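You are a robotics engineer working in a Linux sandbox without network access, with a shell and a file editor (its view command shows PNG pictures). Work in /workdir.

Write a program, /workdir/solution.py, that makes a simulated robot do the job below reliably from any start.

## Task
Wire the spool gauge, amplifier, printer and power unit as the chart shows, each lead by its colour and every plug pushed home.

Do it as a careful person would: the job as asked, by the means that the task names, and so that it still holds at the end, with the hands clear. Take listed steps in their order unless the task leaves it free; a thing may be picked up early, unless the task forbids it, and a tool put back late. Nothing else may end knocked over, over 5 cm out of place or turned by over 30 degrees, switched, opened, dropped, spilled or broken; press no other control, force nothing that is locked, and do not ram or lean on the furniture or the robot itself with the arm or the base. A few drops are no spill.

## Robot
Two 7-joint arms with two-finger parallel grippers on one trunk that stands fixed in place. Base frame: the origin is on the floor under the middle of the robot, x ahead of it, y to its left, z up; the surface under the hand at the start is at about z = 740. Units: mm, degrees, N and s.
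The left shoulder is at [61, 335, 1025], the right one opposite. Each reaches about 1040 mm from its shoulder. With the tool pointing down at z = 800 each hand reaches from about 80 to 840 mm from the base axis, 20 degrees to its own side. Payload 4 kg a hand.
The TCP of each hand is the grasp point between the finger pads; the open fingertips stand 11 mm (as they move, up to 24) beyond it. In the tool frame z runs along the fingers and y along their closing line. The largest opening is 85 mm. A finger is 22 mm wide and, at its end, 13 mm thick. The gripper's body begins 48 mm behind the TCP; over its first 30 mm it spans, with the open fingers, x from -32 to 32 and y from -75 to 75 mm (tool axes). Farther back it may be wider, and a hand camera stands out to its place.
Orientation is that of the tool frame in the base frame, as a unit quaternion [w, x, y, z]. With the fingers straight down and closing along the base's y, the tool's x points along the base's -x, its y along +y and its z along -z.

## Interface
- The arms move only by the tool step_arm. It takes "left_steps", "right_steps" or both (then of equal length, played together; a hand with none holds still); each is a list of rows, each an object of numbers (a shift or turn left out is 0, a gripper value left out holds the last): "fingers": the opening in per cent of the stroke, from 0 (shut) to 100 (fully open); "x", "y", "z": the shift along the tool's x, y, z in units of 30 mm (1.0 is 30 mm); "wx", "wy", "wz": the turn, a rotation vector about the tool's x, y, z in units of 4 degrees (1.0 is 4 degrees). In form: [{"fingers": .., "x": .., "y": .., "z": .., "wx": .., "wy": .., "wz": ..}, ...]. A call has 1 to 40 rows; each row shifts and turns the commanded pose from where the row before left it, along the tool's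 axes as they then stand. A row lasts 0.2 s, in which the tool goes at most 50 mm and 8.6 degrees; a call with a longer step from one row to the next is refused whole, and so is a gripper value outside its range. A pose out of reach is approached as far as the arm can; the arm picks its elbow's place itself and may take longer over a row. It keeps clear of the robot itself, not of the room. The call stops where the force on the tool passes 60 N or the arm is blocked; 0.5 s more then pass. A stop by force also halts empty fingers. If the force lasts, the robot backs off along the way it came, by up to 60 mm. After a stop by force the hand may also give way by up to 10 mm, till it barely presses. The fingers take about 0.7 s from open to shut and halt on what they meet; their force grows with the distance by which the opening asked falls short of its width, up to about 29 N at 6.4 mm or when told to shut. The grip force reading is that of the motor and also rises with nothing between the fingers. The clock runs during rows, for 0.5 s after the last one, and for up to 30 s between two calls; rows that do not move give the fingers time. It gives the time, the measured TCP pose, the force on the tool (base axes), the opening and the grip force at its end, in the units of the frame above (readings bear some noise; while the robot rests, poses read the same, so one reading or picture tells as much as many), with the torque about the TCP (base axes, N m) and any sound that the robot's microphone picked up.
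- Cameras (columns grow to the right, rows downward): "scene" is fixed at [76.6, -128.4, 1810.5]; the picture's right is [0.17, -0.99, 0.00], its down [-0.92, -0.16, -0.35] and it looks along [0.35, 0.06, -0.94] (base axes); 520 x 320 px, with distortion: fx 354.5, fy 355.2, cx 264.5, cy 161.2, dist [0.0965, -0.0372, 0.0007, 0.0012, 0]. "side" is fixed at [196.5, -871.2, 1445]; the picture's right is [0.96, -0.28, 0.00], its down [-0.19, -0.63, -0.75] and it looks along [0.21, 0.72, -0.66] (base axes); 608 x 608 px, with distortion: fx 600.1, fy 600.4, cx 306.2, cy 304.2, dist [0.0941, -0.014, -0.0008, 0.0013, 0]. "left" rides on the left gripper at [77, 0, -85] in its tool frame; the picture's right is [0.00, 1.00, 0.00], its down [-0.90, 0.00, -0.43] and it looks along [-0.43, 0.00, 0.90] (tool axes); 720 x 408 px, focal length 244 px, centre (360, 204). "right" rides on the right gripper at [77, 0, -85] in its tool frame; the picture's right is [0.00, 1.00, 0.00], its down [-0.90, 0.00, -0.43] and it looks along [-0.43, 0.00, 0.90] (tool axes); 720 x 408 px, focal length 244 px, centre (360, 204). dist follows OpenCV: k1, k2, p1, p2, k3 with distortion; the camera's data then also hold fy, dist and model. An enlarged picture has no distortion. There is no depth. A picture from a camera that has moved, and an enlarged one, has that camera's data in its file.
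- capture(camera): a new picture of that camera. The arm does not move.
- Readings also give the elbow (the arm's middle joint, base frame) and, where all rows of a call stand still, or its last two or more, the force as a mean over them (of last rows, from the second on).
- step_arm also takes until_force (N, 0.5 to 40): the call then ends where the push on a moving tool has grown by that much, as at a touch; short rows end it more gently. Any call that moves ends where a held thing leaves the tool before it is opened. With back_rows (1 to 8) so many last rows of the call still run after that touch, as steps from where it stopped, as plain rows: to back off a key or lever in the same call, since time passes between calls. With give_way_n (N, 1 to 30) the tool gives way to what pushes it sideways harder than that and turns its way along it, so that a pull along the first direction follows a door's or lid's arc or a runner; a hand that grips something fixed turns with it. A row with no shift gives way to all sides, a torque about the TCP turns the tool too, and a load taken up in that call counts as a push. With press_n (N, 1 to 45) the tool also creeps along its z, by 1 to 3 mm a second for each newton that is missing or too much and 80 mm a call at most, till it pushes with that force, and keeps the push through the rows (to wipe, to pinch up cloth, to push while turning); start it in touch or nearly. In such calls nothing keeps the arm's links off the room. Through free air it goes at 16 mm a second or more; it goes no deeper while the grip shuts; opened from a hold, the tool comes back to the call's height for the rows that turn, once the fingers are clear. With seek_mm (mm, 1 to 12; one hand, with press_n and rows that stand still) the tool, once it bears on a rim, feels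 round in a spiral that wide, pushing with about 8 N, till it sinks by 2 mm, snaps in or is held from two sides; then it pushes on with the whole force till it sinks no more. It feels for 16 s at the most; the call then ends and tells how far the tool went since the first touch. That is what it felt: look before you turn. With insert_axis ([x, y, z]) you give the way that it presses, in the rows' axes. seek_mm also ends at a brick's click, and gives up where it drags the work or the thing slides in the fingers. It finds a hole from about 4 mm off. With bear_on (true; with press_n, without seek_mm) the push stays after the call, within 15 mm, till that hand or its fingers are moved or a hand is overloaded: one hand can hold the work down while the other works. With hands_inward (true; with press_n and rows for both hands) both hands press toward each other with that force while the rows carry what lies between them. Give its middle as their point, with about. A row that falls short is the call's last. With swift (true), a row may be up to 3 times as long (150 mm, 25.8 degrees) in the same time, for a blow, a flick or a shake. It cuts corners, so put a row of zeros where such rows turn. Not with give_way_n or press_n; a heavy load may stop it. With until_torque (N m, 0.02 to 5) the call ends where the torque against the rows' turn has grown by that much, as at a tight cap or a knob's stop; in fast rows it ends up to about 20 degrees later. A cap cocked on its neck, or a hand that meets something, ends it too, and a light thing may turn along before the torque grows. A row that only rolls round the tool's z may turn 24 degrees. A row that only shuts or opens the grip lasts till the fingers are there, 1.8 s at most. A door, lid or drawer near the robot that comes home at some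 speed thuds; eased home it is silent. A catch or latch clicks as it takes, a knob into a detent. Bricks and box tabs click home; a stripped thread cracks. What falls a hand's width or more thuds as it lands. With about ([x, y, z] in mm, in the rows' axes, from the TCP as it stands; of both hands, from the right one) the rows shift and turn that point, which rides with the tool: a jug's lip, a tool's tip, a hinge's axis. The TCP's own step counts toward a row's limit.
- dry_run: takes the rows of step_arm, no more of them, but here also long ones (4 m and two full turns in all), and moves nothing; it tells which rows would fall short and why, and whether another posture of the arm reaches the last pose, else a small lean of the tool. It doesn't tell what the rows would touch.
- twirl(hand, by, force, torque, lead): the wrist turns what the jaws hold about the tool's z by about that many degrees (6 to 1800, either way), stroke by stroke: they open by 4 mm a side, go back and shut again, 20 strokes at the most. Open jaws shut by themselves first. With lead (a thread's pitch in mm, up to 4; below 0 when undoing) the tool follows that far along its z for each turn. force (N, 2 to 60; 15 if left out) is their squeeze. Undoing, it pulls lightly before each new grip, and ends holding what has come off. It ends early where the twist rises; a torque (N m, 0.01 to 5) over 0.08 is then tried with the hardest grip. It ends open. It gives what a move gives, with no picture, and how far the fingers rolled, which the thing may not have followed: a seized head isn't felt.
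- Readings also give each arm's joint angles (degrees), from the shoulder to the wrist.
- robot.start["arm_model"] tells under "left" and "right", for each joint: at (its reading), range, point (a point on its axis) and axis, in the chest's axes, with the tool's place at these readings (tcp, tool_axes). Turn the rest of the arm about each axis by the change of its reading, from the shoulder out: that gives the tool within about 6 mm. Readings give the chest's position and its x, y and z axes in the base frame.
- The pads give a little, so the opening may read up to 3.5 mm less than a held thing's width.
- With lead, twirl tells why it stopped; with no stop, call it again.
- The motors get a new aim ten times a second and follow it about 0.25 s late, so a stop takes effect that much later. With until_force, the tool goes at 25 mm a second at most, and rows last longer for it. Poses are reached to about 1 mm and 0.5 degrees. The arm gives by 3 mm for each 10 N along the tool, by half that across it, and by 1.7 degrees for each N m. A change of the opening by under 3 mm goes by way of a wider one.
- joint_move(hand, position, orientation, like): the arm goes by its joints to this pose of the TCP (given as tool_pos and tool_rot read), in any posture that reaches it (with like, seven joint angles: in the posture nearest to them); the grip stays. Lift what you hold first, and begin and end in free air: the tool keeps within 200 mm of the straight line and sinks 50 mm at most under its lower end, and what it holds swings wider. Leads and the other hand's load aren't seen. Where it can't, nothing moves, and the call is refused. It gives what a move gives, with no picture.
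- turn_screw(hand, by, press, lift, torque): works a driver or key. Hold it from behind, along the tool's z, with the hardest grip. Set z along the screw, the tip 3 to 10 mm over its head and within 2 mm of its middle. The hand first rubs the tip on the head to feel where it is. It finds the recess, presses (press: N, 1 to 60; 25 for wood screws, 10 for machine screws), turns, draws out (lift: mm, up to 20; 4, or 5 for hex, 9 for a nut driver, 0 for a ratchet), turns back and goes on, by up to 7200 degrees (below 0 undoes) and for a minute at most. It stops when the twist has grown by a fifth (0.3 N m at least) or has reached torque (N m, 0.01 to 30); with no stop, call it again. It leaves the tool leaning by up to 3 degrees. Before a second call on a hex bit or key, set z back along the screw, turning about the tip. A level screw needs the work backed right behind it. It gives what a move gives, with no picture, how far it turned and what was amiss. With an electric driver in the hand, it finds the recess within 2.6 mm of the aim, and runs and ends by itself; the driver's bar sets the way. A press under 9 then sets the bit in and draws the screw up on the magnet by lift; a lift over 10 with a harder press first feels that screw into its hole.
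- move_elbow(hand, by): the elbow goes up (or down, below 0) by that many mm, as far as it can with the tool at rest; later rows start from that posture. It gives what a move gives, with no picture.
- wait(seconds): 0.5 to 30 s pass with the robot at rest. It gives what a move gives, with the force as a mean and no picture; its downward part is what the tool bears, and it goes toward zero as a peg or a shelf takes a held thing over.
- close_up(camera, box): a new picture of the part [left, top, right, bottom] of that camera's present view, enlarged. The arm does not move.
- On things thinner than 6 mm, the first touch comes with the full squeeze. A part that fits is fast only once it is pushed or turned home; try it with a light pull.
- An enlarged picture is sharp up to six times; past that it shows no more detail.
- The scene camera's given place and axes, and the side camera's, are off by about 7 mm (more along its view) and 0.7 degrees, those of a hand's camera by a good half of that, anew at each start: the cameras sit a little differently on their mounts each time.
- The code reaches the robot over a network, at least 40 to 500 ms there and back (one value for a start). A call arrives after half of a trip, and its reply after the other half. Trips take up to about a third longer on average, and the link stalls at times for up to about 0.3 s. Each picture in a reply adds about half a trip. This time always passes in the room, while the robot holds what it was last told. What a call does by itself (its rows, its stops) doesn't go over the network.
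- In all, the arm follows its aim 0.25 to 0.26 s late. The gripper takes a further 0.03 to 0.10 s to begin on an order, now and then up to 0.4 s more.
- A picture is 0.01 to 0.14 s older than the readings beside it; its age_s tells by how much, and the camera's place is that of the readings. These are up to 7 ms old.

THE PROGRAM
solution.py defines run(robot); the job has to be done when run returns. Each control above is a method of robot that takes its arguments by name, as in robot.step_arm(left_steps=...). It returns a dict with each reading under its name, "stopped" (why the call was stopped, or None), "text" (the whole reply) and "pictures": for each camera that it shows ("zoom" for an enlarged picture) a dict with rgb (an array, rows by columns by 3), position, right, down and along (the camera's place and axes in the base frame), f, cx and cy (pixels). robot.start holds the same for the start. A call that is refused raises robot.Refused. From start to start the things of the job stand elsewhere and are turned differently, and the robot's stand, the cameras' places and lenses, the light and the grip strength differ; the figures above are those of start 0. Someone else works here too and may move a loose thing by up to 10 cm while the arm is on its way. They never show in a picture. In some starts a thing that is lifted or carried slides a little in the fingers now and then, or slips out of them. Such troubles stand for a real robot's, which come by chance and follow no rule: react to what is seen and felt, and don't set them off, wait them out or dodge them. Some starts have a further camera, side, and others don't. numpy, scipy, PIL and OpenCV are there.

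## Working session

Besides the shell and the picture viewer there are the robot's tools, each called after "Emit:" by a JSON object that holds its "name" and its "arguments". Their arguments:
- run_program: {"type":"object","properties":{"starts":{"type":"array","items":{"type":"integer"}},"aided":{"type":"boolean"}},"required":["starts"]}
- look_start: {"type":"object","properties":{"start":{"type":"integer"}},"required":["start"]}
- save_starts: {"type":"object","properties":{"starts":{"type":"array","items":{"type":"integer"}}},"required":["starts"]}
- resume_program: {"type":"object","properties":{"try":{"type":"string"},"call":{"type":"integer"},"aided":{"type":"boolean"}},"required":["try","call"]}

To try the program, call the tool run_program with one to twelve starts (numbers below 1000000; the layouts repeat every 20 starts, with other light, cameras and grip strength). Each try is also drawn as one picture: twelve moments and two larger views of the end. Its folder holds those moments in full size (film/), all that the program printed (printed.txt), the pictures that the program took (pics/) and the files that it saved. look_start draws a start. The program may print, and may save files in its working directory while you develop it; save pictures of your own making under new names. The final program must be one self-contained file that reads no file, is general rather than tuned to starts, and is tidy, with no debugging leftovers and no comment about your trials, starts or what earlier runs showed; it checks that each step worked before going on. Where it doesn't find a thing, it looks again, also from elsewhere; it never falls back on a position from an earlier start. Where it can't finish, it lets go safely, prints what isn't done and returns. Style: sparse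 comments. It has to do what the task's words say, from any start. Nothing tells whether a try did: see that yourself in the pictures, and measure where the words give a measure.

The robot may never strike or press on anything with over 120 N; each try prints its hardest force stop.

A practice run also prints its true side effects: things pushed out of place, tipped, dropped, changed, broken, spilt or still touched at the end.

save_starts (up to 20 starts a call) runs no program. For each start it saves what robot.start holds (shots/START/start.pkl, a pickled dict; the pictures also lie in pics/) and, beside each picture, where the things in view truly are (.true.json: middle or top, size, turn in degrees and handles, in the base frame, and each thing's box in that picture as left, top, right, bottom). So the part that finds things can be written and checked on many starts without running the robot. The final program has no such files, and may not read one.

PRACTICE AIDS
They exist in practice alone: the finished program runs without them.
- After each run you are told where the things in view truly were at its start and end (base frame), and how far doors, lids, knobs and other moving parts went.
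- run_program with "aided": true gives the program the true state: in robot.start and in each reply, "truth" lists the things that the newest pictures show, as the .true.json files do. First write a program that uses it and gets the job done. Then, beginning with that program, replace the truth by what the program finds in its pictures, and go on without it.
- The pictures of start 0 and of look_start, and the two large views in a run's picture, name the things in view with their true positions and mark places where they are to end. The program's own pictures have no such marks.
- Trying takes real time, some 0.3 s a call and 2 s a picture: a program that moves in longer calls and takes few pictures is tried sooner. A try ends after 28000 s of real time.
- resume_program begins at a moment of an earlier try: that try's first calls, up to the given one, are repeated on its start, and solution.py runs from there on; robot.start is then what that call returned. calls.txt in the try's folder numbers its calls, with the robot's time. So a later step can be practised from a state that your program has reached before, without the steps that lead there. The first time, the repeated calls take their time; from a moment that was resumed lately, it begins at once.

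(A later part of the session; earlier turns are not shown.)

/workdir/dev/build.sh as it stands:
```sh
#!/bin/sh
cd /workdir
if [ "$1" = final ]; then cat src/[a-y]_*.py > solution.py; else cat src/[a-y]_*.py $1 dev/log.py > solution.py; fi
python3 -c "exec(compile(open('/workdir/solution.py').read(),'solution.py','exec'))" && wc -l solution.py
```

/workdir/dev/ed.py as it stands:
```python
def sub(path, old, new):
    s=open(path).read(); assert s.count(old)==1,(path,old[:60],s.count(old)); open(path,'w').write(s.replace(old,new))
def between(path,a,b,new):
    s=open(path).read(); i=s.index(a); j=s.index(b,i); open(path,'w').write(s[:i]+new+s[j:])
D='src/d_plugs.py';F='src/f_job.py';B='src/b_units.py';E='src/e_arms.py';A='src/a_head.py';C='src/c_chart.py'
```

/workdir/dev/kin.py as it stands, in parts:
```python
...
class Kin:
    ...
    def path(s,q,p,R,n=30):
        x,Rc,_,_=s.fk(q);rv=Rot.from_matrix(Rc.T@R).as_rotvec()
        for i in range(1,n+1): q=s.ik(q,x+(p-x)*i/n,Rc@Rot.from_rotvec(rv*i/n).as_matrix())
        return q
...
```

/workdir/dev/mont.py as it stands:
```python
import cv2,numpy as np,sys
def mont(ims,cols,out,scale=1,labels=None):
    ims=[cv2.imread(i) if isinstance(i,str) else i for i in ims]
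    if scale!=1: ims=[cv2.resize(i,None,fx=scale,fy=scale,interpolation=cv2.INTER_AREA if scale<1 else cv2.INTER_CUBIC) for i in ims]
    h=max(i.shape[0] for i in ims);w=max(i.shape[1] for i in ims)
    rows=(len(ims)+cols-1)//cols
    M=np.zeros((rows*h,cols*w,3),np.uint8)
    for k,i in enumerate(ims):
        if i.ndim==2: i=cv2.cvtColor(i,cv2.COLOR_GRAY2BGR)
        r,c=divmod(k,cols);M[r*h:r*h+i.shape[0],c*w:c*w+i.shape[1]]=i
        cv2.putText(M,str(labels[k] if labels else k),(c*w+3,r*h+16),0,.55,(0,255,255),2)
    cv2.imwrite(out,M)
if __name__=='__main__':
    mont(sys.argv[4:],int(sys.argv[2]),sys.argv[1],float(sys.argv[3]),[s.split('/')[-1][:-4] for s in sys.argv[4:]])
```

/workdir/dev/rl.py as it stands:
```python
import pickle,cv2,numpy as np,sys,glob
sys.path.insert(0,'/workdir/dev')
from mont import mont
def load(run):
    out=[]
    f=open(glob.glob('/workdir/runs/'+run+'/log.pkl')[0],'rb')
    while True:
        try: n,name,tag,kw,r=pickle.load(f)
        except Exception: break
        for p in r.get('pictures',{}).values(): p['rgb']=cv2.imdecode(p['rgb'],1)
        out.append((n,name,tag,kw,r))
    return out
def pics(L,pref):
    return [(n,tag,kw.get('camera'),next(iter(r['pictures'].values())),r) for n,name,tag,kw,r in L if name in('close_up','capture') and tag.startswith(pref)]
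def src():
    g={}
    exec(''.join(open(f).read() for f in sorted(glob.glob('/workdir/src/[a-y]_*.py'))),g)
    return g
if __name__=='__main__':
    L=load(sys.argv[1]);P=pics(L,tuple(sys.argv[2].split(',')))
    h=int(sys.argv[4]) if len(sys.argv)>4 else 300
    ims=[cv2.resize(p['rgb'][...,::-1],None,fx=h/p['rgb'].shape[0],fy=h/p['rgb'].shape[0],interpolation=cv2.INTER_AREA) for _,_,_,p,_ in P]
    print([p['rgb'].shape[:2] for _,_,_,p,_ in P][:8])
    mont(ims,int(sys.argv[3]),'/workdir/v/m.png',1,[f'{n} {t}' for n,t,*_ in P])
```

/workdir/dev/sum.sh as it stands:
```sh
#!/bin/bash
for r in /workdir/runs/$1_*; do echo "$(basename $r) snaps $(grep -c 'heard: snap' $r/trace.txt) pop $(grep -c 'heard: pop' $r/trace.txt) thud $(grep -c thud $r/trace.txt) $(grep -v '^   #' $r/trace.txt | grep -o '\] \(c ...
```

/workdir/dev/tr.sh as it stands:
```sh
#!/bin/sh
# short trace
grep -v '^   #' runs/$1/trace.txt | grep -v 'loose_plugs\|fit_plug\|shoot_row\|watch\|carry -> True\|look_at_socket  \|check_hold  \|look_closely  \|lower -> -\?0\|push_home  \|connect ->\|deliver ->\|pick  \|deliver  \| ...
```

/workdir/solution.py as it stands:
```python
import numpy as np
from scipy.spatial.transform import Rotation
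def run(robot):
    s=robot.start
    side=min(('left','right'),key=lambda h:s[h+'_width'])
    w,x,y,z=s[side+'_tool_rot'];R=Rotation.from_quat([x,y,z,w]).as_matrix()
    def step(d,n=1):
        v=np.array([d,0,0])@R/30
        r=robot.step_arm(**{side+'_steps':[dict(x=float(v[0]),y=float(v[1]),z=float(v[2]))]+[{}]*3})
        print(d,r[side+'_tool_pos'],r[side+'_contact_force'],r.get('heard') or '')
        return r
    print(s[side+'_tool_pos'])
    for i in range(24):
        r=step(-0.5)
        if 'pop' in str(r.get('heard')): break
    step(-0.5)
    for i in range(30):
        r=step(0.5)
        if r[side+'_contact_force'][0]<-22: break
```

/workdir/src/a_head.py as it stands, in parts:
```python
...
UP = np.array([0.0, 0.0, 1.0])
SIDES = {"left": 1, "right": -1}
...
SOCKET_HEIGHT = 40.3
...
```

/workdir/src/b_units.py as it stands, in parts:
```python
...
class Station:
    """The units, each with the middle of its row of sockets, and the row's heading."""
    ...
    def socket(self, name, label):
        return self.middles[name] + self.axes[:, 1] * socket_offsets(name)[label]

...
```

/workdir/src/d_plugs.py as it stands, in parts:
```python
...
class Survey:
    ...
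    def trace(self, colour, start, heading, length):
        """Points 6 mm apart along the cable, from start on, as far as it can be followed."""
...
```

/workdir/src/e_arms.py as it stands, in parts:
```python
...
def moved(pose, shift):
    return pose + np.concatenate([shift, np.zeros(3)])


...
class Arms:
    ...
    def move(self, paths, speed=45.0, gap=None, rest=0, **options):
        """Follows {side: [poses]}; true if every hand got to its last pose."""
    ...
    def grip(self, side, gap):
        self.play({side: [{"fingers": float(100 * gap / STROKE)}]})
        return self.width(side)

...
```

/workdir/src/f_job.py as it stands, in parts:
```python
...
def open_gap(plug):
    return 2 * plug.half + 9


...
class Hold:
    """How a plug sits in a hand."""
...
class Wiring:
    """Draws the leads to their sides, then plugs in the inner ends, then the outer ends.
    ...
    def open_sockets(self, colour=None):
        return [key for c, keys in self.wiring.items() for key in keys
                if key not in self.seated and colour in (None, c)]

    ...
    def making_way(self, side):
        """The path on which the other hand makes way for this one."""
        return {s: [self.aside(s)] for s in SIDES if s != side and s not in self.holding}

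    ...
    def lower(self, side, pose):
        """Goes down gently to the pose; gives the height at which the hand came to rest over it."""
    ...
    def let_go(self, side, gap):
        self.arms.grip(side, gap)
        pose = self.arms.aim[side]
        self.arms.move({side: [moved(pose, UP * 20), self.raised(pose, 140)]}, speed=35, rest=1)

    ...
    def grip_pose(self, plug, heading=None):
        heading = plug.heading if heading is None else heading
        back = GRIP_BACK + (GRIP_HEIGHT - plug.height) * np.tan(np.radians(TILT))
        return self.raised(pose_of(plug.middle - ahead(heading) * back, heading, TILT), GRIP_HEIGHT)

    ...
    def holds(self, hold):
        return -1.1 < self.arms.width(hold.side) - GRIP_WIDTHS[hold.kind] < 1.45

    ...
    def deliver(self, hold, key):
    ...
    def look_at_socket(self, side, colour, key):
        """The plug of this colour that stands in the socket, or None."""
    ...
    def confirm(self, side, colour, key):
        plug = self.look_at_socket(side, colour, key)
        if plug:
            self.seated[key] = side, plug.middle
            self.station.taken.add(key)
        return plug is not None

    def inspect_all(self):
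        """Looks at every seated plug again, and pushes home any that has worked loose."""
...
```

```bash
cd /workdir && dev/build.sh && cat > dev/creep.py <<'EOF'
import sys,re,glob,numpy as np
D=[]
for pat in sys.argv[1:]:
  for f in sorted(glob.glob(f'/workdir/runs/{pat}_*/trace.txt')):
    ref={};ins=False
    for l in open(f):
        m=re.search(r'^(\.+) \[\d+ \d+s\] look_at_socket +(\w+) (\w+) \((.*)\)',l)
        if m: key=(m[3],m[4]);ins=len(m[1])==2
        m=re.search(r'look_at_socket -> <\w+ \[\s*(\S+)\s+(\S+)\s+\S+\s*\] h(\S+) p(\S+)',l)
        if m:
            v=np.array([float(x) for x in m.groups()])
            if ins and key in ref: D.append((ref[key][0]-v[0],f.split('/')[-2],key,v[2]-ref[key][2],v[3]-ref[key][3]))
            if not ins: ref[key]=v
d=np.array([x[0] for x in D]);print(len(d),np.histogram(d,[-9,-1,-.6,-.35,-.15,.15,.35,.55,.75,1,1.5,9]))
for x in sorted(D)[-28:]: print(f'{x[0]:.1f}',x[1],*x[2],f'dh{x[3]:.0f} dp{x[4]:.1f}')
EOF
python3 dev/creep.py 010 011 012
```

```text
1660 solution.py
492 (array([  1,   1,   8,  42, 229, 140,  42,  14,   5,   6,   4]), array([-9.  , -1.  , -0.6 , -0.35, -0.15,  0.15,  0.35,  0.55,  0.75,
        1.  ,  1.5 ,  9.  ]))
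0.6 010_start43 white printer DATA dh-1 dp0.3
0.6 010_start53 white printer DATA dh1 dp0.1
0.6 012_start96 blue gauge D dh0 dp0.2
0.6 010_start40 red amplifier 2 dh0 dp0.9
0.6 010_start40 red amplifier 2 dh1 dp0.7
0.6 010_start43 white amplifier DATA dh-2 dp0.0
0.6 010_start54 blue amplifier 3 dh0 dp0.0
0.7 010_start40 black amplifier 12 V dh0 dp0.9
0.7 010_start40 red amplifier 2 dh1 dp0.7
0.7 010_start54 green amplifier 1 dh1 dp0.7
0.7 011_start60 white amplifier DATA dh-2 dp0.8
0.7 010_start43 black amplifier 12 V dh-4 dp0.4
0.7 011_start74 yellow amplifier 4 dh-0 dp0.1
0.8 010_start43 white printer DATA dh-1 dp0.6
0.8 011_start60 white amplifier DATA dh-2 dp0.9
0.8 010_start40 blue amplifier 3 dh-3 dp0.4
0.8 010_start40 blue amplifier 3 dh-2 dp0.6
0.8 010_start43 white amplifier DATA dh-2 dp0.3
1.0 010_start40 yellow amplifier 4 dh3 dp0.3
1.1 011_start74 red amplifier 2 dh0 dp0.9
1.2 010_start40 red amplifier 2 dh0 dp0.7
1.2 010_start40 yellow amplifier 4 dh-1 dp0.1
1.2 012_start97 yellow amplifier 4 dh-0 dp0.8
1.3 010_start40 yellow amplifier 4 dh-1 dp0.2
1.7 010_start40 white amplifier DATA dh0 dp0.9
2.2 011_start60 white printer DATA dh-4 dp1.1
2.5 010_start53 black amplifier 12 V dh-3 dp-0.2
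3.6 011_start60 black amplifier 12 V dh-1 dp0.2
```

```bash
cd /workdir && cat > /tmp/e3.py <<'EOF'
exec(open('dev/ed.py').read())
between(F,'    def inspect_all(self):','    # ---- moving a lead whose',
'''    def inspect_all(self):
        """Looks at every seated plug again, and pushes home any that has worked loose."""
        colours = {key: colour for colour, keys in self.wiring.items() for key in keys}
        axis, sound = self.station.axes[:, 0], True
        self.arms.popped = False
        for side in SIDES:
            own = [key for key, (hand, _) in self.seated.items() if hand == side]
            self.arms.move(self.making_way(side))
            for key in sorted(own, key=lambda k: -SIDES[side] * self.station.socket(*k)[1]):
                plug = self.look_at_socket(side, colours[key], key)
                crept = (self.seated[key][1] - plug.middle) @ axis if plug else np.inf
                if crept < 0.65:
                    continue
                sound = False
                del self.seated[key]
                self.station.taken.discard(key)
                if plug:
                    self.reseat(side, plug, key, crept)
        return sound

    def reseat(self, side, plug, key, crept):
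        """Pushes a plug back in; one that may have left its catch is plugged in anew."""
        axis = self.station.axes[:, 0]
        pose = moved(self.grip_pose(plug), UP * (SOCKET_HEIGHT - plug.height - 2))
        self.arms.grip(side, open_gap(plug))
        self.lower(side, pose)
        self.arms.grip(side, 0)
        hold = Hold(side, plug, self.arms.pose(side))
        if crept < 2.5 and self.holds(hold):
            self.arms.move({side: [moved(self.arms.aim[side], axis * 22)]}, speed=2, until_force=18)
            if self.arms.reply["stopped"]:
                self.let_go(side, hold.gap)
                self.confirm(side, hold.colour, key)
                return
        self.arms.move({side: [moved(self.arms.aim[side], -axis * 22)]}, speed=8)
        self.arms.popped = False
        self.deliver(hold, key)

''')
EOF
python3 /tmp/e3.py; grep -n 'inspect_all  ' runs/012_start97/trace.txt runs/011_start60/trace.txt; ls dev/*.py | tr '\n' ' '; cat dev/exp1.py | head -5; grep -n 'table_tones\|resume' dev/*.py | head
```

```text
dev/base.py dev/c1.py dev/c2.py dev/cal.py dev/cal2.py dev/close.py dev/close2.py dev/close3.py dev/coarse.py dev/creep.py dev/dry.py dev/ed.py dev/exp1.py dev/fit1.py dev/fit2.py dev/fit3.py dev/hold.py dev/hold2.py dev/hold3.py dev/hold4.py dev/hold5.py dev/k2.py dev/k3.py dev/k4.py dev/kin.py dev/lay.py dev/layers.py dev/log.py dev/m1.py dev/m2.py dev/m3.py dev/m4.py dev/m5.py dev/m6.py dev/m7.py dev/m8.py dev/mont.py dev/moved.py dev/near.py dev/outl.py dev/picks.py dev/rl.py dev/rl2.py dev/seat.py dev/sock.py dev/top.py dev/towcost.py dev/tows.py dev/under.py dev/zoom.py 
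TILT=6.0
def cam_pose(cam,heading,tilt):
    return pose_of(np.array(cam)-tool_axes(heading,tilt)@CAMERA_IN_TOOL,heading,tilt)
def run(robot):
dev/close3.py:11:    me=NS(station=st,arms=NS(look=lambda *a:v),table_tones={h['side']:h['tone']})
```

```bash
cd /workdir && cat > dev/resume.py <<'EOF'
"""python3 dev/resume.py RUN CALL [code]: solution.py that takes the job up from that call"""
import sys,re,base64,zlib,subprocess; sys.path.insert(0,'/workdir/dev')
from rl import *
run,call=sys.argv[1],int(sys.argv[2]);code=sys.argv[3] if len(sys.argv)>3 else 'pass'
g=src();L=load(run);sv,fixes=pickle.load(open(f'/workdir/runs/{run}/cal.pkl','rb'))
st=g['Station'](sv['middles'],sv['heading'])
P=pics(L,('watch',))[2:4]
maps=[g['Map'](g['View'](p[3],fixes[p[2]]),st,(-400,-700),(0,700),1.25) for p in P]
seated={};T=open(f'/workdir/runs/{run}/trace.txt').read().split('\n')
for l in T:
    m=re.search(r'^(\.+) \[(\d+) \d+s\] look_at_socket +(\w+) (\w+) \((amplifier|gauge|printer|power unit) (.*)\)',l)
    if m:
        if int(m[2])>=call: break
        cur=m
    k=re.search(r'look_at_socket -> <\w+ \[([^\]]*)\]',l)
    if k and len(cur[1])>2: seated[cur[5],cur[6]]=(cur[3],[float(x) for x in k[1].split()])
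s=L[0][4]
data=dict(middles={k:v.tolist() for k,v in sv['middles'].items()},heading=float(sv['heading']),fixes={k:v.tolist() for k,v in fixes.items()},outline=[float(x) for x in g['table_outline'](maps)],
 tones={p[2]:m.table.tolist() for p,m in zip(P,maps)},seated=seated,model={h:{'point':np.array(s['arm_model'][h]['point']).tolist()} for h in('left','right')},
 cams={h:{k:float(s['pictures'][h][k]) for k in('f','cx','cy')} for h in('left','right')},chest=list(map(float,s['chest position'])))
open('/tmp/harness.py','w').write(f'''
DATA={data!r}
def _init(self):
    self.robot=r=self.arms.robot
    r.start=dict(r.start,arm_model=DATA['model'],pictures={{h:dict(c,rgb=np.zeros((408,720,3))) for h,c in DATA['cams'].items()}})
    r.start['chest position']=DATA['chest']
    st=self.station=Station({{k:np.array(v) for k,v in DATA['middles'].items()}},DATA['heading']);st.outline=DATA['outline']
    self.arms.fixes={{k:np.array(v) for k,v in DATA['fixes'].items()}};self.table_tones={{k:np.float32(v) for k,v in DATA['tones'].items()}}
    self.wiring={{c:[('amplifier',i),o] for c,i,o in [('red','2',('gauge','A')),('yellow','4',('gauge','B')),('green','1',('gauge','C')),('blue','3',('gauge','D')),('white','DATA',('printer','DATA')),('black','12 V',('power unit','12 V'))]}}
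    self.seated={{k:(h,np.array(p)) for k,(h,p) in DATA['seated'].items()}};st.taken=set(self.seated)
    {code}
Wiring.turn_wrists_over=_init
Wiring.find_units=Wiring.read_wiring=lambda self:None
''')
subprocess.run(['/workdir/dev/build.sh','/tmp/harness.py']);print(len(seated),'seated')
EOF
grep 'inspect_all' runs/012_start97/trace.txt runs/011_start60/trace.txt; python3 dev/resume.py 011_start60 455
```

```text
runs/012_start97/trace.txt:. [429 808s] inspect_all 
runs/012_start97/trace.txt:.   inspect_all -> True
runs/011_start60/trace.txt:. [455 820s] inspect_all 
runs/011_start60/trace.txt:.   inspect_all -> False
runs/011_start60/trace.txt:. [509 910s] inspect_all 
runs/011_start60/trace.txt:.   inspect_all -> True
1682 solution.py
12 seated
```

Emit:
{"name": "resume_program", "arguments": {"try": "011_start60", "call": 455, "aided": true}}

```text
start 60: the program ran to its end; ended at 1443 s after 348 calls; force stops 3, the hardest at 81 N; side effects: none; picture: runs/014_start60/film.png
truly, at the start (base frame, mm): red lead middle [497.0, 36.0, 743.0]; red plug middle [491.0, 310.0, 747.0], turned 2.0 degrees; red plug middle [470.0, -236.0, 747.0], turned 165.0 degrees; yellow lead middle [326.0, -37.0, 743.0]; yellow plug middle [339.0, 237.0, 747.0], turned -2.0 degrees; yellow plug middle [318.0, -312.0, 747.0], turned 178.0 degrees; green lead middle [416.0, 35.0, 743.0]; green plug middle [417.0, 309.0, 747.0], turned -1.0 degrees; green plug middle [405.0, -240.0, 747.0], turned 176.0 degrees; blue lead middle [295.0, -218.0, 743.0]; blue plug middle [280.0, 56.0, 747.0], turned 2.0 degrees; blue plug middle [304.0, -493.0, 747.0], turned -178.0 degrees; white lead middle [493.0, -313.0, 743.0]; white plug middle [534.0, -84.0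, 746.0], turned -9.0 degrees; white plug middle [450.0, -542.0, 746.0], turned 170.0 degrees; black lead middle [407.0, -114.0, 744.0]
truly, at the end (base frame, mm): red lead middle [446.0, 105.0, 757.0]; red plug middle [574.0, 247.0, 781.0], turned -89.0 degrees; red plug middle [574.0, -33.0, 781.0], turned -91.0 degrees; yellow lead middle [454.0, 32.0, 763.0]; yellow plug middle [574.0, 199.0, 781.0], turned -91.0 degrees; yellow plug middle [574.0, -129.0, 781.0], turned -90.0 degrees; green lead middle [434.0, 95.0, 758.0]; green plug middle [574.0, 151.0, 781.0], turned -89.0 degrees; green plug middle [574.0, 15.0, 781.0], turned -91.0 degrees; blue lead middle [435.0, 3.0, 760.0]; blue plug middle [574.0, 103.0, 781.0], turned -89.0 degrees; blue plug middle [574.0, -81.0, 781.0], turned -91.0 degrees; white lead middle [461.0, -256.0, 758.0]; white plug middle [573.0, -176.0, 780.0], turned -92.0 degrees; white plug middle [573.0, -336.0, 781.0], turned -88.0 degrees; black lead middle [467.0, -324.0, 765.0]
```

```bash
cd /workdir && dev/tr.sh 014_start60 | grep -v 'look_at_socket -> <\(red\|green\|blue\|yellow\)' | cut -c1-110 | head -40; grep -A16 -m1 'reseat' runs/014_start60/trace.txt | cut -c1-270
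```

```text
. [0 0s] find_units 
. [0 0s] inspect_all 
.. look_at_socket -> None
.. look_at_socket -> None
.. look_at_socket -> None
.. look_at_socket -> None
.. look_at_socket -> None
.. look_at_socket -> None
.. look_at_socket -> None
.. look_at_socket -> None
.. look_at_socket -> <white [ 574.1 -176.8 780.4] h1 p-1.2 s0.89>
.. look_at_socket -> None
.. look_at_socket -> None
. inspect_all -> False
. [51 915s] draw_out <black [ 445. -356.8 746.8] h-85 s0.84>
.. look_closely -> (<black [ 445.9 -354.8 746.7] h-83 p1.2 s0.85> )
.. finger_lift -> 4.0
.. pick -> <r hold [-2.6 0. 24.9] lt8.2>
.. [57 927s] set_down <r hold [-2.6 0. 24.9] lt8.2> [ 443.8 -644.8 740.2] -70.0 55.0
.. set_down -> True
. draw_out -> True
. [64 939s] connect <black [ 404.9 -186.7 746.8] h100 s0.69> (amplifier 12 V)
.. look_closely -> (<black [ 402.2 -180.9 746.5] h101 p-1.8 s0.99> )
.. finger_lift -> 4.0
... lower -> 1.7
.. pick -> None
. [74 957s] connect <black [ 404.9 -186.7 746.8] h100 s0.67> (amplifier 12 V)
.. [74 957s] shift_lead <black [ 404.9 -186.7 746.8] h100 s0.67> None
... [74 957s] tow black array(74, 3)
.... may_back_up -> False
... tow -> True
. [85 978s] connect <black [ 414.6 -125. 746.8] h95 s0.99> (amplifier 12 V)
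.. look_closely -> (<black [ 411.1 -124.1 746.5] h98 p0.8 s0.96> )
.. finger_lift -> 4.0
.. pick -> <r hold [-3.9 0. 24.5] lt8.1>
... check_hold -> <r hold [-0.4 0. 23.1] lt8.5>
... look_at_socket -> <black [ 573.9 -224.4 780.5] h0 p0.2 s1.15>
. [103 1009s] draw_out <green [394.1 302.3 747.7] h95 s1.03>
.. look_closely -> (<green [395. 299.6 747.9] h93 p1.6 s1.02> )
.. finger_lift -> 0.0
```

```bash
cd /workdir && grep -i 'force on\|blocked\|60 N' runs/014_start60/trace.txt | cut -c1-250 | head; grep -c . runs/014_start60/calls.txt; grep -i 'force on\|blocked\|60 N\|passed' runs/014_start60/calls.txt | cut -c1-220 | head; sed -n '1,2p;454,457p' runs/014_start60/calls.txt | cut -c1-200; dev/sum.sh 014; python3 - <<'EOF'
import re,numpy as np
m=0
for l in open('/workdir/runs/014_start60/trace.txt'):
    for f in re.findall(r'F\[([^\]]*)\]',l): m=max(m,np.linalg.norm([float(x) for x in f.split(',')]))
print('largest force reading in the resumed part',m)
EOF
```

```text
   # 228 step_arm 1241.8 r [413.3, -506.6, 775.4] F[0.7, 0.3, -0.2] w26.8 q[-48, 42, -39, 119, -118, -37, -115] ['stops so far: 5, the hardest at 81 N', 'stopped in row 7 (right hand): the force on the tool changed by as much as was asked; the comman
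803
1 2.1 s step_arm
2 15.1 s joint_move
454 848.0 s step_arm
455 848.2 s close_up
456 850.6 s step_arm
457 854.6 s step_arm
014_start60 snaps 10 pop 0 thud 0 check_hold=10 connect=13 draw_out=4 inspect_all=2 push_home=10 tow=1  348 1443.1
largest force reading in the resumed part 9.32148056909416
```

```bash
cd /workdir && grep -o 'stops so far: [^]]*N' runs/014_start60/trace.txt | uniq -c | head; grep -m3 'stops so far' runs/014_start60/trace.txt | cut -c1-220; sed -n '20,24p;60,66p' runs/011_start60/calls.txt; sed -n '20,24p;60,66p' runs/014_start60/calls.txt; sed -n '455p' runs/011_start60/calls.txt
```

```text
    226 stops so far: 5, the hardest at 81 N
   # 1 step_arm 850.6 r [399.9, -519.1, 1095.5] F[-0.5, 0.7, -0.2] w22.9 q[-80, 33, -88, 84, -146, -93, -5] ['stops so far: 5, the hardest at 81 N']
   # 2 step_arm 854.6 l [558.3, 249.1, 878.3] F[-0.1, 0.1, 0.6] w22.8 q[-25, 47, -61, 96, -127, -59, -53] ['stops so far: 5, the hardest at 81 N']
   # 4 step_arm 856.8 l [592.2, 280.6, 880.8] F[-1.2, -0.5, -0.3] w22.8 q[-27, 50, -61, 90, -127, -63, -45] ['stops so far: 5, the hardest at 81 N']
20 49.4 s step_arm
21 49.5 s close_up
22 49.8 s close_up
23 52.8 s step_arm
24 53.7 s joint_move
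60 117.5 s step_arm
61 120.0 s step_arm
62 122.5 s step_arm
63 123.5 s step_arm
64 125.4 s step_arm
65 128.7 s step_arm
66 128.8 s close_up
20 49.0 s step_arm
21 49.1 s close_up
22 49.4 s close_up
23 52.4 s step_arm
24 53.3 s joint_move
60 116.5 s step_arm
61 119.0 s step_arm
62 121.5 s step_arm
63 122.5 s step_arm
64 124.3 s step_arm
65 127.6 s step_arm
66 127.8 s close_up
455 820.3 s close_up
```

```bash
cd /workdir && cat > /tmp/hook.py <<'EOF'

def _first(self,f=Wiring.inspect_all):
    if not self.open_sockets() and not hasattr(self,'_did'):
        self._did=1
        self.seated={k:(h,p+self.station.axes[:,0]*1.2) for k,(h,p) in self.seated.items()}
    return f(self)
Wiring.inspect_all=_first
EOF
dev/build.sh /tmp/hook.py; grep -A3 'push_home  \|set_aside' runs/012_start80/trace.txt | grep -B3 -A0 'push_home -> False' | cut -c1-250; dev/tr.sh 012_start80 | grep -B12 -A3 'set_aside <' | cut -c1-130
```

```text
1676 solution.py
... [140 294s] push_home  <r hold [-0.8  0.  23.2] lt8.3> 4
   # 141 step_arm 305.5 r [570.4, -225.1, 807.2] F[-1.4, 0.2, 0.0] w12.9 q[-18, 58, -58, 88, -126, -64, -51] ['the right tool went since the first touch: [6.4, -0.3, 3.2]', 'stopped in row 3 (right hand): it sank and bears again, or is held from two 
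   # 142 step_arm 322.9 r [570.1, -224.7, 807.4] F[-8.8, -1.2, 5.0] w12.9 q[-17, 57, -55, 87, -127, -64, -50] ['the right tool went since the first touch: [-0.3, 0.4, 0.1]']
...   push_home -> False
--
... [146 330s] push_home  <r hold [-0.8  0.  23.2] lt8.3> 7
   # 147 step_arm 334.4 r [570.5, -224.4, 807.3] F[0.5, 0.0, 0.2] w12.9 q[-16, 57, -54, 88, -127, -62, -51] ['the right tool went since the first touch: [6.7, 0.3, 3.1]', 'stopped in row 3 (right hand): it sank and bears again, or is held from two si
   # 148 step_arm 351.6 r [570.5, -224.4, 807.5] F[-6.2, -1.1, 0.2] w12.9 q[-16, 56, -53, 87, -129, -62, -49] ['the right tool went since the first touch: [-0.1, 0.0, 0.1]']
...   push_home -> False
--
--
... [168 390s] push_home  <r hold [-4.9  0.  19.3] lt12.8> 4
   # 169 step_arm 407.6 r [565.5, -224.8, 800.7] F[-8.1, -6.0, -6.3] w12.8 q[-20, 57, -60, 98, -113, -57, -64] ['the right tool went since the first touch: [3.6, 0.1, 2.0]']
...   push_home -> False
.. [123 258s] set_down <r hold [-2.1 0. 25.7] lt8.4> [ 454. -643.8 740.2] -70.0 55.0
... lower -> -1.3
.. set_down -> True
. draw_out -> True
. [130 271s] connect <black [ 411. -185.7 746.8] h100 s0.67> (amplifier 12 V)
.. look_closely -> (<black [ 406.9 -181.6 746.9] h101 p-0.8 s0.95> )
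.. finger_lift -> 4.0
.. pick -> <r hold [-0.8 0. 23.2] lt8.3>
... check_hold -> <r hold [-0.8 0. 23.2] lt8.3>
... push_home -> False
... check_hold -> <r hold [-0.8 0. 23.2] lt8.3>
... push_home -> False
... [149 354s] set_aside <r hold [-0.8 0. 23.2] lt8.3> <black [ 407.4 -184.2 747.1] h101 p-0.3 s0.00> [ 449.7 -223.8 780.5]
.... [149 354s] set_down <r hold [-0.8 0. 23.2] lt8.3> [ 454.7 -203.8 740.2] 50.4
.... set_down -> True
. [158 369s] connect <black [ 452.8 -190.2 746.8] h40 s1.01> (amplifier 12 V)
```

Emit:
{"name": "run_program", "arguments": {"starts": [100,101,103,105,107,109,111,114], "aided": true}}

```text
start 100: the program ran to its end; ended at 860 s after 532 calls; force stops 0; side effects: none; picture: runs/015_start100/film.png
truly, at the start (base frame, mm): red lead middle [497.0, 36.0, 743.0]; red plug middle [491.0, 310.0, 747.0], turned 2.0 degrees; red plug middle [470.0, -236.0, 747.0], turned 165.0 degrees; yellow lead middle [326.0, -37.0, 743.0]; yellow plug middle [339.0, 237.0, 747.0], turned -2.0 degrees; yellow plug middle [318.0, -312.0, 747.0], turned 178.0 degrees; green lead middle [416.0, 35.0, 743.0]; green plug middle [417.0, 309.0, 747.0], turned -1.0 degrees; green plug middle [405.0, -240.0, 747.0], turned 176.0 degrees; blue lead middle [295.0, -218.0, 743.0]; blue plug middle [280.0, 56.0, 747.0], turned 2.0 degrees; blue plug middle [304.0, -493.0, 747.0], turned -178.0 degrees; white lead middle [493.0, -313.0, 743.0]; white plug middle [534.0, -84.0, 746.0], turned -9.0 degrees; white plug middle [450.0, -542.0, 746.0], turned 170.0 degrees; black lead middle [407.0, -114.0, 744.0]
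truly, at the end (base frame, mm): red lead middle [446.0, 104.0, 757.0]; red plug middle [574.0, 247.0, 781.0], turned -89.0 degrees; red plug middle [574.0, -33.0, 781.0], turned -91.0 degrees; yellow lead middle [454.0, 32.0, 762.0]; yellow plug middle [574.0, 199.0, 780.0], turned -89.0 degrees; yellow plug middle [574.0, -129.0, 781.0], turned -90.0 degrees; green lead middle [434.0, 95.0, 758.0]; green plug middle [574.0, 151.0, 781.0], turned -89.0 degrees; green plug middle [574.0, 15.0, 781.0], turned -90.0 degrees; blue lead middle [435.0, 2.0, 760.0]; blue plug middle [574.0, 103.0, 781.0], turned -89.0 degrees; blue plug middle [574.0, -81.0, 781.0], turned -90.0 degrees; white lead middle [462.0, -265.0, 757.0]; white plug middle [573.0, -176.0, 780.0], turned -91.0 degrees; white plug middle [573.0, -335.0, 781.0], turned -90.0 degrees; black lead middle [464.0, -334.0, 763.0]

start 101: the program ran to its end; ended at 989 s after 532 calls; force stops 0; side effects: none; picture: runs/015_start101/film.png
truly, at the start (base frame, mm): red lead middle [537.0, -16.0, 743.0]; red plug middle [551.0, 258.0, 747.0], turned -4.0 degrees; red plug middle [517.0, -290.0, 747.0], turned 177.0 degrees; yellow lead middle [407.0, 97.0, 743.0]; yellow plug middle [397.0, 371.0, 747.0], turned 3.0 degrees; yellow plug middle [423.0, -177.0, 747.0], turned -177.0 degrees; green lead middle [490.0, 92.0, 744.0]; green plug middle [446.0, 362.0, 747.0], turned 9.0 degrees; green plug middle [564.0, -169.0, 748.0], turned -157.0 degrees; blue lead middle [300.0, -221.0, 743.0]; blue plug middle [305.0, 53.0, 747.0], turned -2.0 degrees; blue plug middle [290.0, -495.0, 747.0], turned 178.0 degrees; white lead middle [361.0, -161.0, 743.0]; white plug middle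 [356.0, 73.0, 746.0], turned 1.0 degrees; white plug middle [366.0, -394.0, 746.0], turned -179.0 degrees; black lead middle [545.0, -328.0, 743.0]
truly, at the end (base frame, mm): red lead middle [446.0, 111.0, 757.0]; red plug middle [574.0, 247.0, 781.0], turned -89.0 degrees; red plug middle [574.0, -33.0, 781.0], turned -91.0 degrees; yellow lead middle [455.0, 32.0, 759.0]; yellow plug middle [574.0, 199.0, 781.0], turned -91.0 degrees; yellow plug middle [574.0, -129.0, 780.0], turned -89.0 degrees; green lead middle [434.0, 80.0, 761.0]; green plug middle [574.0, 151.0, 781.0], turned -86.0 degrees; green plug middle [574.0, 15.0, 781.0], turned -90.0 degrees; blue lead middle [435.0, 4.0, 759.0]; blue plug middle [574.0, 103.0, 780.0], turned -89.0 degrees; blue plug middle [574.0, -81.0, 780.0], turned -90.0 degrees; white lead middle [455.0, -260.0, 761.0]; white plug middle [573.0, -177.0, 781.0], turned -90.0 degrees; white plug middle [573.0, -335.0, 781.0], turned -90.0 degrees; black lead middle [463.0, -344.0, 760.0]

start 103: the program ran to its end; ended at 1124 s after 578 calls; force stops 0; side effects: none; picture: runs/015_start103/film.png
truly, at the start (base frame, mm): red lead middle [587.0, -135.0, 743.0]; red plug middle [608.0, 139.0, 747.0], turned -5.0 degrees; red plug middle [563.0, -408.0, 747.0], turned 175.0 degrees; yellow lead middle [374.0, -13.0, 743.0]; yellow plug middle [360.0, 261.0, 747.0], turned 3.0 degrees; yellow plug middle [376.0, -288.0, 747.0], turned 178.0 degrees; green lead middle [528.0, 29.0, 743.0]; green plug middle [468.0, 296.0, 747.0], turned 12.0 degrees; green plug middle [585.0, -240.0, 748.0], turned -165.0 degrees; blue lead middle [430.0, -213.0, 744.0]; blue plug middle [491.0, 50.0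, 747.0], turned -2.0 degrees; blue plug middle [350.0, -474.0, 747.0], turned 165.0 degrees; white lead middle [442.0, -223.0, 743.0]; white plug middle [430.0, 7.0, 746.0], turned -12.0 degrees; white plug middle [439.0, -455.0, 746.0], turned 174.0 degrees; black lead middle [541.0, -292.0, 744.0]
truly, at the end (base frame, mm): red lead middle [496.0, 52.0, 758.0]; red plug middle [624.0, 197.0, 780.0], turned -87.0 degrees; red plug middle [624.0, -83.0, 780.0], turned -90.0 degrees; yellow lead middle [503.0, -19.0, 762.0]; yellow plug middle [624.0, 149.0, 780.0], turned -89.0 degrees; yellow plug middle [625.0, -179.0, 780.0], turned -90.0 degrees; green lead middle [486.0, 38.0, 759.0]; green plug middle [624.0, 101.0, 780.0], turned 91.0 degrees; green plug middle [624.0, -35.0, 780.0], turned 90.0 degrees; blue lead middle [485.0, -48.0, 757.0]; blue plug middle [624.0, 53.0, 780.0], turned -89.0 degrees; blue plug middle [624.0, -131.0, 780.0], turned -90.0 degrees; white lead middle [504.0, -295.0, 761.0]; white plug middle [623.0, -226.0, 780.0], turned -91.0 degrees; white plug middle [623.0, -384.0, 780.0], turned -92.0 degrees; black lead middle [512.0, -394.0, 760.0]

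start 105: the program ran to its end; ended at 1058 s after 582 calls; force stops 0; side effects: none; picture: runs/015_start105/film.png
truly, at the start (base frame, mm): red lead middle [544.0, 88.0, 744.0]; red plug middle [586.0, 359.0, 747.0], turned -9.0 degrees; red plug middle [493.0, -181.0, 748.0], turned 174.0 degrees; yellow lead middle [298.0, 10.0, 743.0]; yellow plug middle [291.0, 283.0, 747.0], turned 2.0 degrees; yellow plug middle [322.0, -261.0, 747.0], turned -171.0 degrees; green lead middle [513.0, 92.0, 743.0]; green plug middle [459.0, 361.0, 747.0], turned 11.0 degrees; green plug middle [562.0, -178.0, 747.0], turned -169.0 degrees; blue lead middle [313.0, -223.0, 743.0]; blue plug middle [291.0, 46.0, 747.0], turned 17.0 degrees; blue plug middle [314.0, -496.0, 747.0], turned -178.0 degrees; white lead middle [380.0, -255.0, 743.0]; white plug middle [370.0, -22.0, 746.0], turned 2.0 degrees; white plug middle [389.0, -489.0, 746.0], turned -178.0 degrees; black lead middle [504.0, -128.0, 743.0]
truly, at the end (base frame, mm): red lead middle [495.0, 136.0, 754.0]; red plug middle [574.0, 247.0, 780.0], turned -89.0 degrees; red plug middle [574.0, -33.0, 780.0], turned -90.0 degrees; yellow lead middle [455.0, 32.0, 759.0]; yellow plug middle [574.0, 199.0, 780.0], turned -90.0 degrees; yellow plug middle [574.0, -129.0, 780.0], turned -90.0 degrees; green lead middle [466.0, 106.0, 755.0]; green plug middle [574.0, 151.0, 781.0], turned -89.0 degrees; green plug middle [574.0, 15.0, 780.0], turned -90.0 degrees; blue lead middle [442.0, 5.0, 757.0]; blue plug middle [574.0, 103.0, 781.0], turned -84.0 degrees; blue plug middle [574.0, -81.0, 779.0], turned 91.0 degrees; white lead middle [455.0, -260.0, 761.0]; white plug middle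 [573.0, -177.0, 781.0], turned -90.0 degrees; white plug middle [573.0, -335.0, 781.0], turned -90.0 degrees; black lead middle [463.0, -344.0, 760.0]

start 107: the program ran to its end; ended at 950 s after 560 calls; force stops 0; side effects: none; picture: runs/015_start107/film.png
truly, at the start (base frame, mm): red lead middle [493.0, -160.0, 743.0]; red plug middle [488.0, 114.0, 747.0], turned 0.0 degrees; red plug middle [493.0, -435.0, 747.0], turned -180.0 degrees; yellow lead middle [279.0, -12.0, 743.0]; yellow plug middle [289.0, 262.0, 747.0], turned -2.0 degrees; yellow plug middle [274.0, -286.0, 747.0], turned 178.0 degrees; green lead middle [440.0, -88.0, 744.0]; green plug middle [463.0, 186.0, 747.0], turned -6.0 degrees; green plug middle [400.0, -359.0, 747.0], turned 171.0 degrees; blue lead middle [304.0, -226.0, 743.0]; blue plug middle [326.0, 48.0, 747.0], turned -5.0 degrees; blue plug middle [277.0, -499.0, 747.0], turned 175.0 degrees; white lead middle [423.0, -196.0, 743.0]; white plug middle [412.0, 37.0, 746.0], turned 3.0 degrees; white plug middle [437.0, -428.0, 746.0], turned 177.0 degrees; black lead middle [354.0, -276.0, 743.0]
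truly, at the end (base frame, mm): red lead middle [395.0, 53.0, 760.0]; red plug middle [524.0, 197.0, 781.0], turned -90.0 degrees; red plug middle [524.0, -83.0, 781.0], turned -91.0 degrees; yellow lead middle [403.0, -20.0, 765.0]; yellow plug middle [524.0, 149.0, 781.0], turned -91.0 degrees; yellow plug middle [524.0, -179.0, 781.0], turned -90.0 degrees; green lead middle [386.0, 12.0, 758.0]; green plug middle [524.0, 101.0, 781.0], turned -86.0 degrees; green plug middle [524.0, -35.0, 781.0], turned -91.0 degrees; blue lead middle [390.0, -17.0, 762.0]; blue plug middle [524.0, 53.0, 780.0], turned -89.0 degrees; blue plug middle [524.0, -131.0, 781.0], turned -91.0 degrees; white lead middle [406.0, -317.0, 761.0]; white plug middle [523.0, -227.0, 781.0], turned -90.0 degrees; white plug middle [523.0, -385.0, 781.0], turned -90.0 degrees; black lead middle [411.0, -393.0, 763.0]

start 109: the program ran to its end; ended at 863 s after 515 calls; force stops 0; side effects: none; picture: runs/015_start109/film.png
truly, at the start (base frame, mm): red lead middle [531.0, -16.0, 743.0]; red plug middle [550.0, 258.0, 747.0], turned -4.0 degrees; red plug middle [509.0, -289.0, 747.0], turned 176.0 degrees; yellow lead middle [357.0, 174.0, 743.0]; yellow plug middle [380.0, 448.0, 747.0], turned -5.0 degrees; yellow plug middle [339.0, -100.0, 747.0], turned 176.0 degrees; green lead middle [484.0, 164.0, 743.0]; green plug middle [403.0, 416.0, 747.0], turned 29.0 degrees; green plug middle [460.0, -102.0, 747.0], turned 161.0 degrees; blue lead middle [311.0, -29.0, 743.0]; blue plug middle [284.0, 245.0, 747.0], turned 5.0 degrees; blue plug middle [332.0, -302.0, 747.0], turned -175.0 degrees; white lead middle [392.0, -38.0, 743.0]; white plug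 middle [383.0, 196.0, 746.0], turned 2.0 degrees; white plug middle [401.0, -271.0, 746.0], turned -178.0 degrees; black lead middle [548.0, -144.0, 743.0]
truly, at the end (base frame, mm): red lead middle [445.0, 202.0, 756.0]; red plug middle [574.0, 347.0, 780.0], turned -89.0 degrees; red plug middle [574.0, 67.0, 780.0], turned -90.0 degrees; yellow lead middle [454.0, 132.0, 765.0]; yellow plug middle [574.0, 299.0, 781.0], turned -91.0 degrees; yellow plug middle [574.0, -29.0, 781.0], turned -89.0 degrees; green lead middle [432.0, 186.0, 758.0]; green plug middle [574.0, 251.0, 781.0], turned -89.0 degrees; green plug middle [574.0, 115.0, 781.0], turned -91.0 degrees; blue lead middle [437.0, 93.0, 758.0]; blue plug middle [574.0, 203.0, 781.0], turned -89.0 degrees; blue plug middle [574.0, 19.0, 781.0], turned -91.0 degrees; white lead middle [455.0, -160.0, 761.0]; white plug middle [573.0, -77.0, 781.0], turned -90.0 degrees; white plug middle [573.0, -235.0, 781.0], turned -90.0 degrees; black lead middle [463.0, -245.0, 760.0]

start 111: the program ran to its end; ended at 924 s after 545 calls; force stops 0; side effects: none; picture: runs/015_start111/film.png
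truly, at the start (base frame, mm): red lead middle [632.0, -172.0, 743.0]; red plug middle [631.0, 103.0, 747.0], turned 0.0 degrees; red plug middle [629.0, -446.0, 747.0], turned 180.0 degrees; yellow lead middle [552.0, 65.0, 743.0]; yellow plug middle [504.0, 335.0, 747.0], turned 6.0 degrees; yellow plug middle [602.0, -205.0, 747.0], turned -170.0 degrees; green lead middle [528.0, -83.0, 744.0]; green plug middle [569.0, 188.0, 747.0], turned -10.0 degrees; green plug middle [490.0, -355.0, 747.0], turned 173.0 degrees; blue lead middle [395.0, -148.0, 743.0]; blue plug middle [396.0, 126.0, 747.0], turned -1.0 degrees; blue plug middle [390.0, -423.0, 747.0], turned 179.0 degrees; white lead middle [504.0, -384.0, 743.0]; white plug middle [464.0, -154.0, 746.0], turned 10.0 degrees; white plug middle [544.0, -614.0, 746.0], turned -170.0 degrees; black lead middle [566.0, -337.0, 743.0]
truly, at the end (base frame, mm): red lead middle [571.0, 56.0, 757.0]; red plug middle [674.0, 197.0, 780.0], turned -90.0 degrees; red plug middle [674.0, -83.0, 781.0], turned -90.0 degrees; yellow lead middle [555.0, -14.0, 755.0]; yellow plug middle [674.0, 149.0, 780.0], turned -90.0 degrees; yellow plug middle [675.0, -179.0, 780.0], turned -90.0 degrees; green lead middle [595.0, 33.0, 759.0]; green plug middle [674.0, 101.0, 781.0], turned -85.0 degrees; green plug middle [674.0, -35.0, 780.0], turned -89.0 degrees; blue lead middle [536.0, -49.0, 757.0]; blue plug middle [674.0, 53.0, 780.0], turned -90.0 degrees; blue plug middle [674.0, -131.0, 780.0], turned -90.0 degrees; white lead middle [555.0, -311.0, 759.0]; white plug middle [673.0, -227.0, 780.0], turned -89.0 degrees; white plug middle [674.0, -385.0, 780.0], turned -90.0 degrees; black lead middle [563.0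, -395.0, 759.0]

start 114: the program ran to its end; ended at 1097 s after 621 calls; force stops 0; side effects: none; picture: runs/015_start114/film.png
truly, at the start (base frame, mm): red lead middle [551.0, -23.0, 744.0]; red plug middle [518.0, 250.0, 747.0], turned 5.0 degrees; red plug middle [622.0, -283.0, 748.0], turned -149.0 degrees; yellow lead middle [425.0, -94.0, 743.0]; yellow plug middle [494.0, 172.0, 747.0], turned -14.0 degrees; yellow plug middle [361.0, -361.0, 748.0], turned 170.0 degrees; green lead middle [426.0, -208.0, 743.0]; green plug middle [486.0, 60.0, 747.0], turned -13.0 degrees; green plug middle [352.0, -473.0, 747.0], turned 165.0 degrees; blue lead middle [381.0, -400.0, 744.0]; blue plug middle [335.0, -130.0, 747.0], turned 9.0 degrees; blue plug middle [423.0, -672.0, 747.0], turned -170.0 degrees; white lead middle [544.0, -392.0, 743.0]; white plug middle [536.0, -159.0, 746.0], turned 5.0 degrees; white plug middle [542.0, -625.0, 746.0], turned 180.0 degrees; black lead middle [528.0, -366.0, 744.0]
truly, at the end (base frame, mm): red lead middle [497.0, -8.0, 758.0]; red plug middle [624.0, 147.0, 780.0], turned -89.0 degrees; red plug middle [624.0, -133.0, 779.0], turned -89.0 degrees; yellow lead middle [508.0, -71.0, 760.0]; yellow plug middle [624.0, 99.0, 781.0], turned -86.0 degrees; yellow plug middle [624.0, -229.0, 780.0], turned -90.0 degrees; green lead middle [498.0, -8.0, 758.0]; green plug middle [624.0, 51.0, 780.0], turned 87.0 degrees; green plug middle [624.0, -85.0, 780.0], turned -90.0 degrees; blue lead middle [531.0, -68.0, 757.0]; blue plug middle [624.0, 3.0, 781.0], turned -91.0 degrees; blue plug middle [624.0, -181.0, 781.0], turned -85.0 degrees; white lead middle [507.0, -369.0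, 760.0]; white plug middle [623.0, -277.0, 781.0], turned -90.0 degrees; white plug middle [623.0, -435.0, 781.0], turned -90.0 degrees; black lead middle [511.0, -443.0, 763.0]
```

```bash
cd /workdir && ls && ls src dev && cat dev/build.sh && wc -l src/*.py && dev/sum.sh 015 | head -80
```

```text
dev
old
pics
runs
shots
solution.py
src
start0
v
dev:
base.py
build.sh
c1.py
c2.py
cal.py
cal2.py
close.py
close2.py
close3.py
closes.pkl
coarse.py
creep.py
dry.py
ed.py
exp1.py
fit1.py
fit2.py
fit3.py
hold.py
hold2.py
hold3.py
hold4.py
hold5.py
holds.pkl
k2.py
k3.py
k4.py
kin.py
lay.py
layers.py
log.py
m1.py
m2.py
m3.py
m4.py
m5.py
m6.py
m7.py
m8.py
mont.py
moved.py
near.py
outl.py
picks.py
resume.py
rl.py
rl2.py
seat.py
sock.py
sum.sh
top.py
towcost.py
tows.py
tr.sh
under.py
zoom.py

src:
a_head.py
b_units.py
c_chart.py
d_plugs.py
e_arms.py
f_job.py
#!/bin/sh
cd /workdir
if [ "$1" = final ]; then cat src/[a-y]_*.py > solution.py; else cat src/[a-y]_*.py $1 dev/log.py > solution.py; fi
python3 -c "exec(compile(open('/workdir/solution.py').read(),'solution.py','exec'))" && wc -l solution.py
  105 src/a_head.py
  161 src/b_units.py
   60 src/c_chart.py
  315 src/d_plugs.py
  199 src/e_arms.py
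  758 src/f_job.py
 1598 total
015_start100 snaps 12 pop 0 thud 0 check_hold=12 connect=12 draw_out=7 inspect_all=2 push_home=12 reseat=12 set_aside=2  532 859.7
015_start101 snaps 12 pop 0 thud 0 check_hold=12 connect=12 draw_out=8 inspect_all=2 push_home=12 rake=1 reseat=12 tow=1  532 989.0
015_start103 snaps 12 pop 0 thud 0 check_hold=13 connect=15 draw_out=8 inspect_all=2 push_home=13 rake=1 reseat=12 tow=3  578 1124.1
015_start105 snaps 12 pop 0 thud 0 check_hold=12 connect=14 draw_out=9 inspect_all=2 push_home=12 reseat=12 set_aside=2 tow=3  582 1058.3
015_start107 snaps 12 pop 0 thud 0 check_hold=12 connect=13 draw_out=9 inspect_all=2 push_home=12 rake=1 reseat=12 tow=1  560 949.8
015_start109 snaps 12 pop 0 thud 0 check_hold=12 connect=12 draw_out=7 inspect_all=2 push_home=12 rake=2 reseat=12 tow=2  515 863.0
015_start111 snaps 12 pop 0 thud 0 check_hold=12 connect=16 draw_out=6 inspect_all=2 push_home=12 rake=1 reseat=12 tow=3  545 923.9
015_start114 snaps 12 pop 0 thud 0 check_hold=14 connect=19 draw_out=7 inspect_all=2 push_home=14 reseat=12 set_aside=2 tow=5  621 1096.5
```

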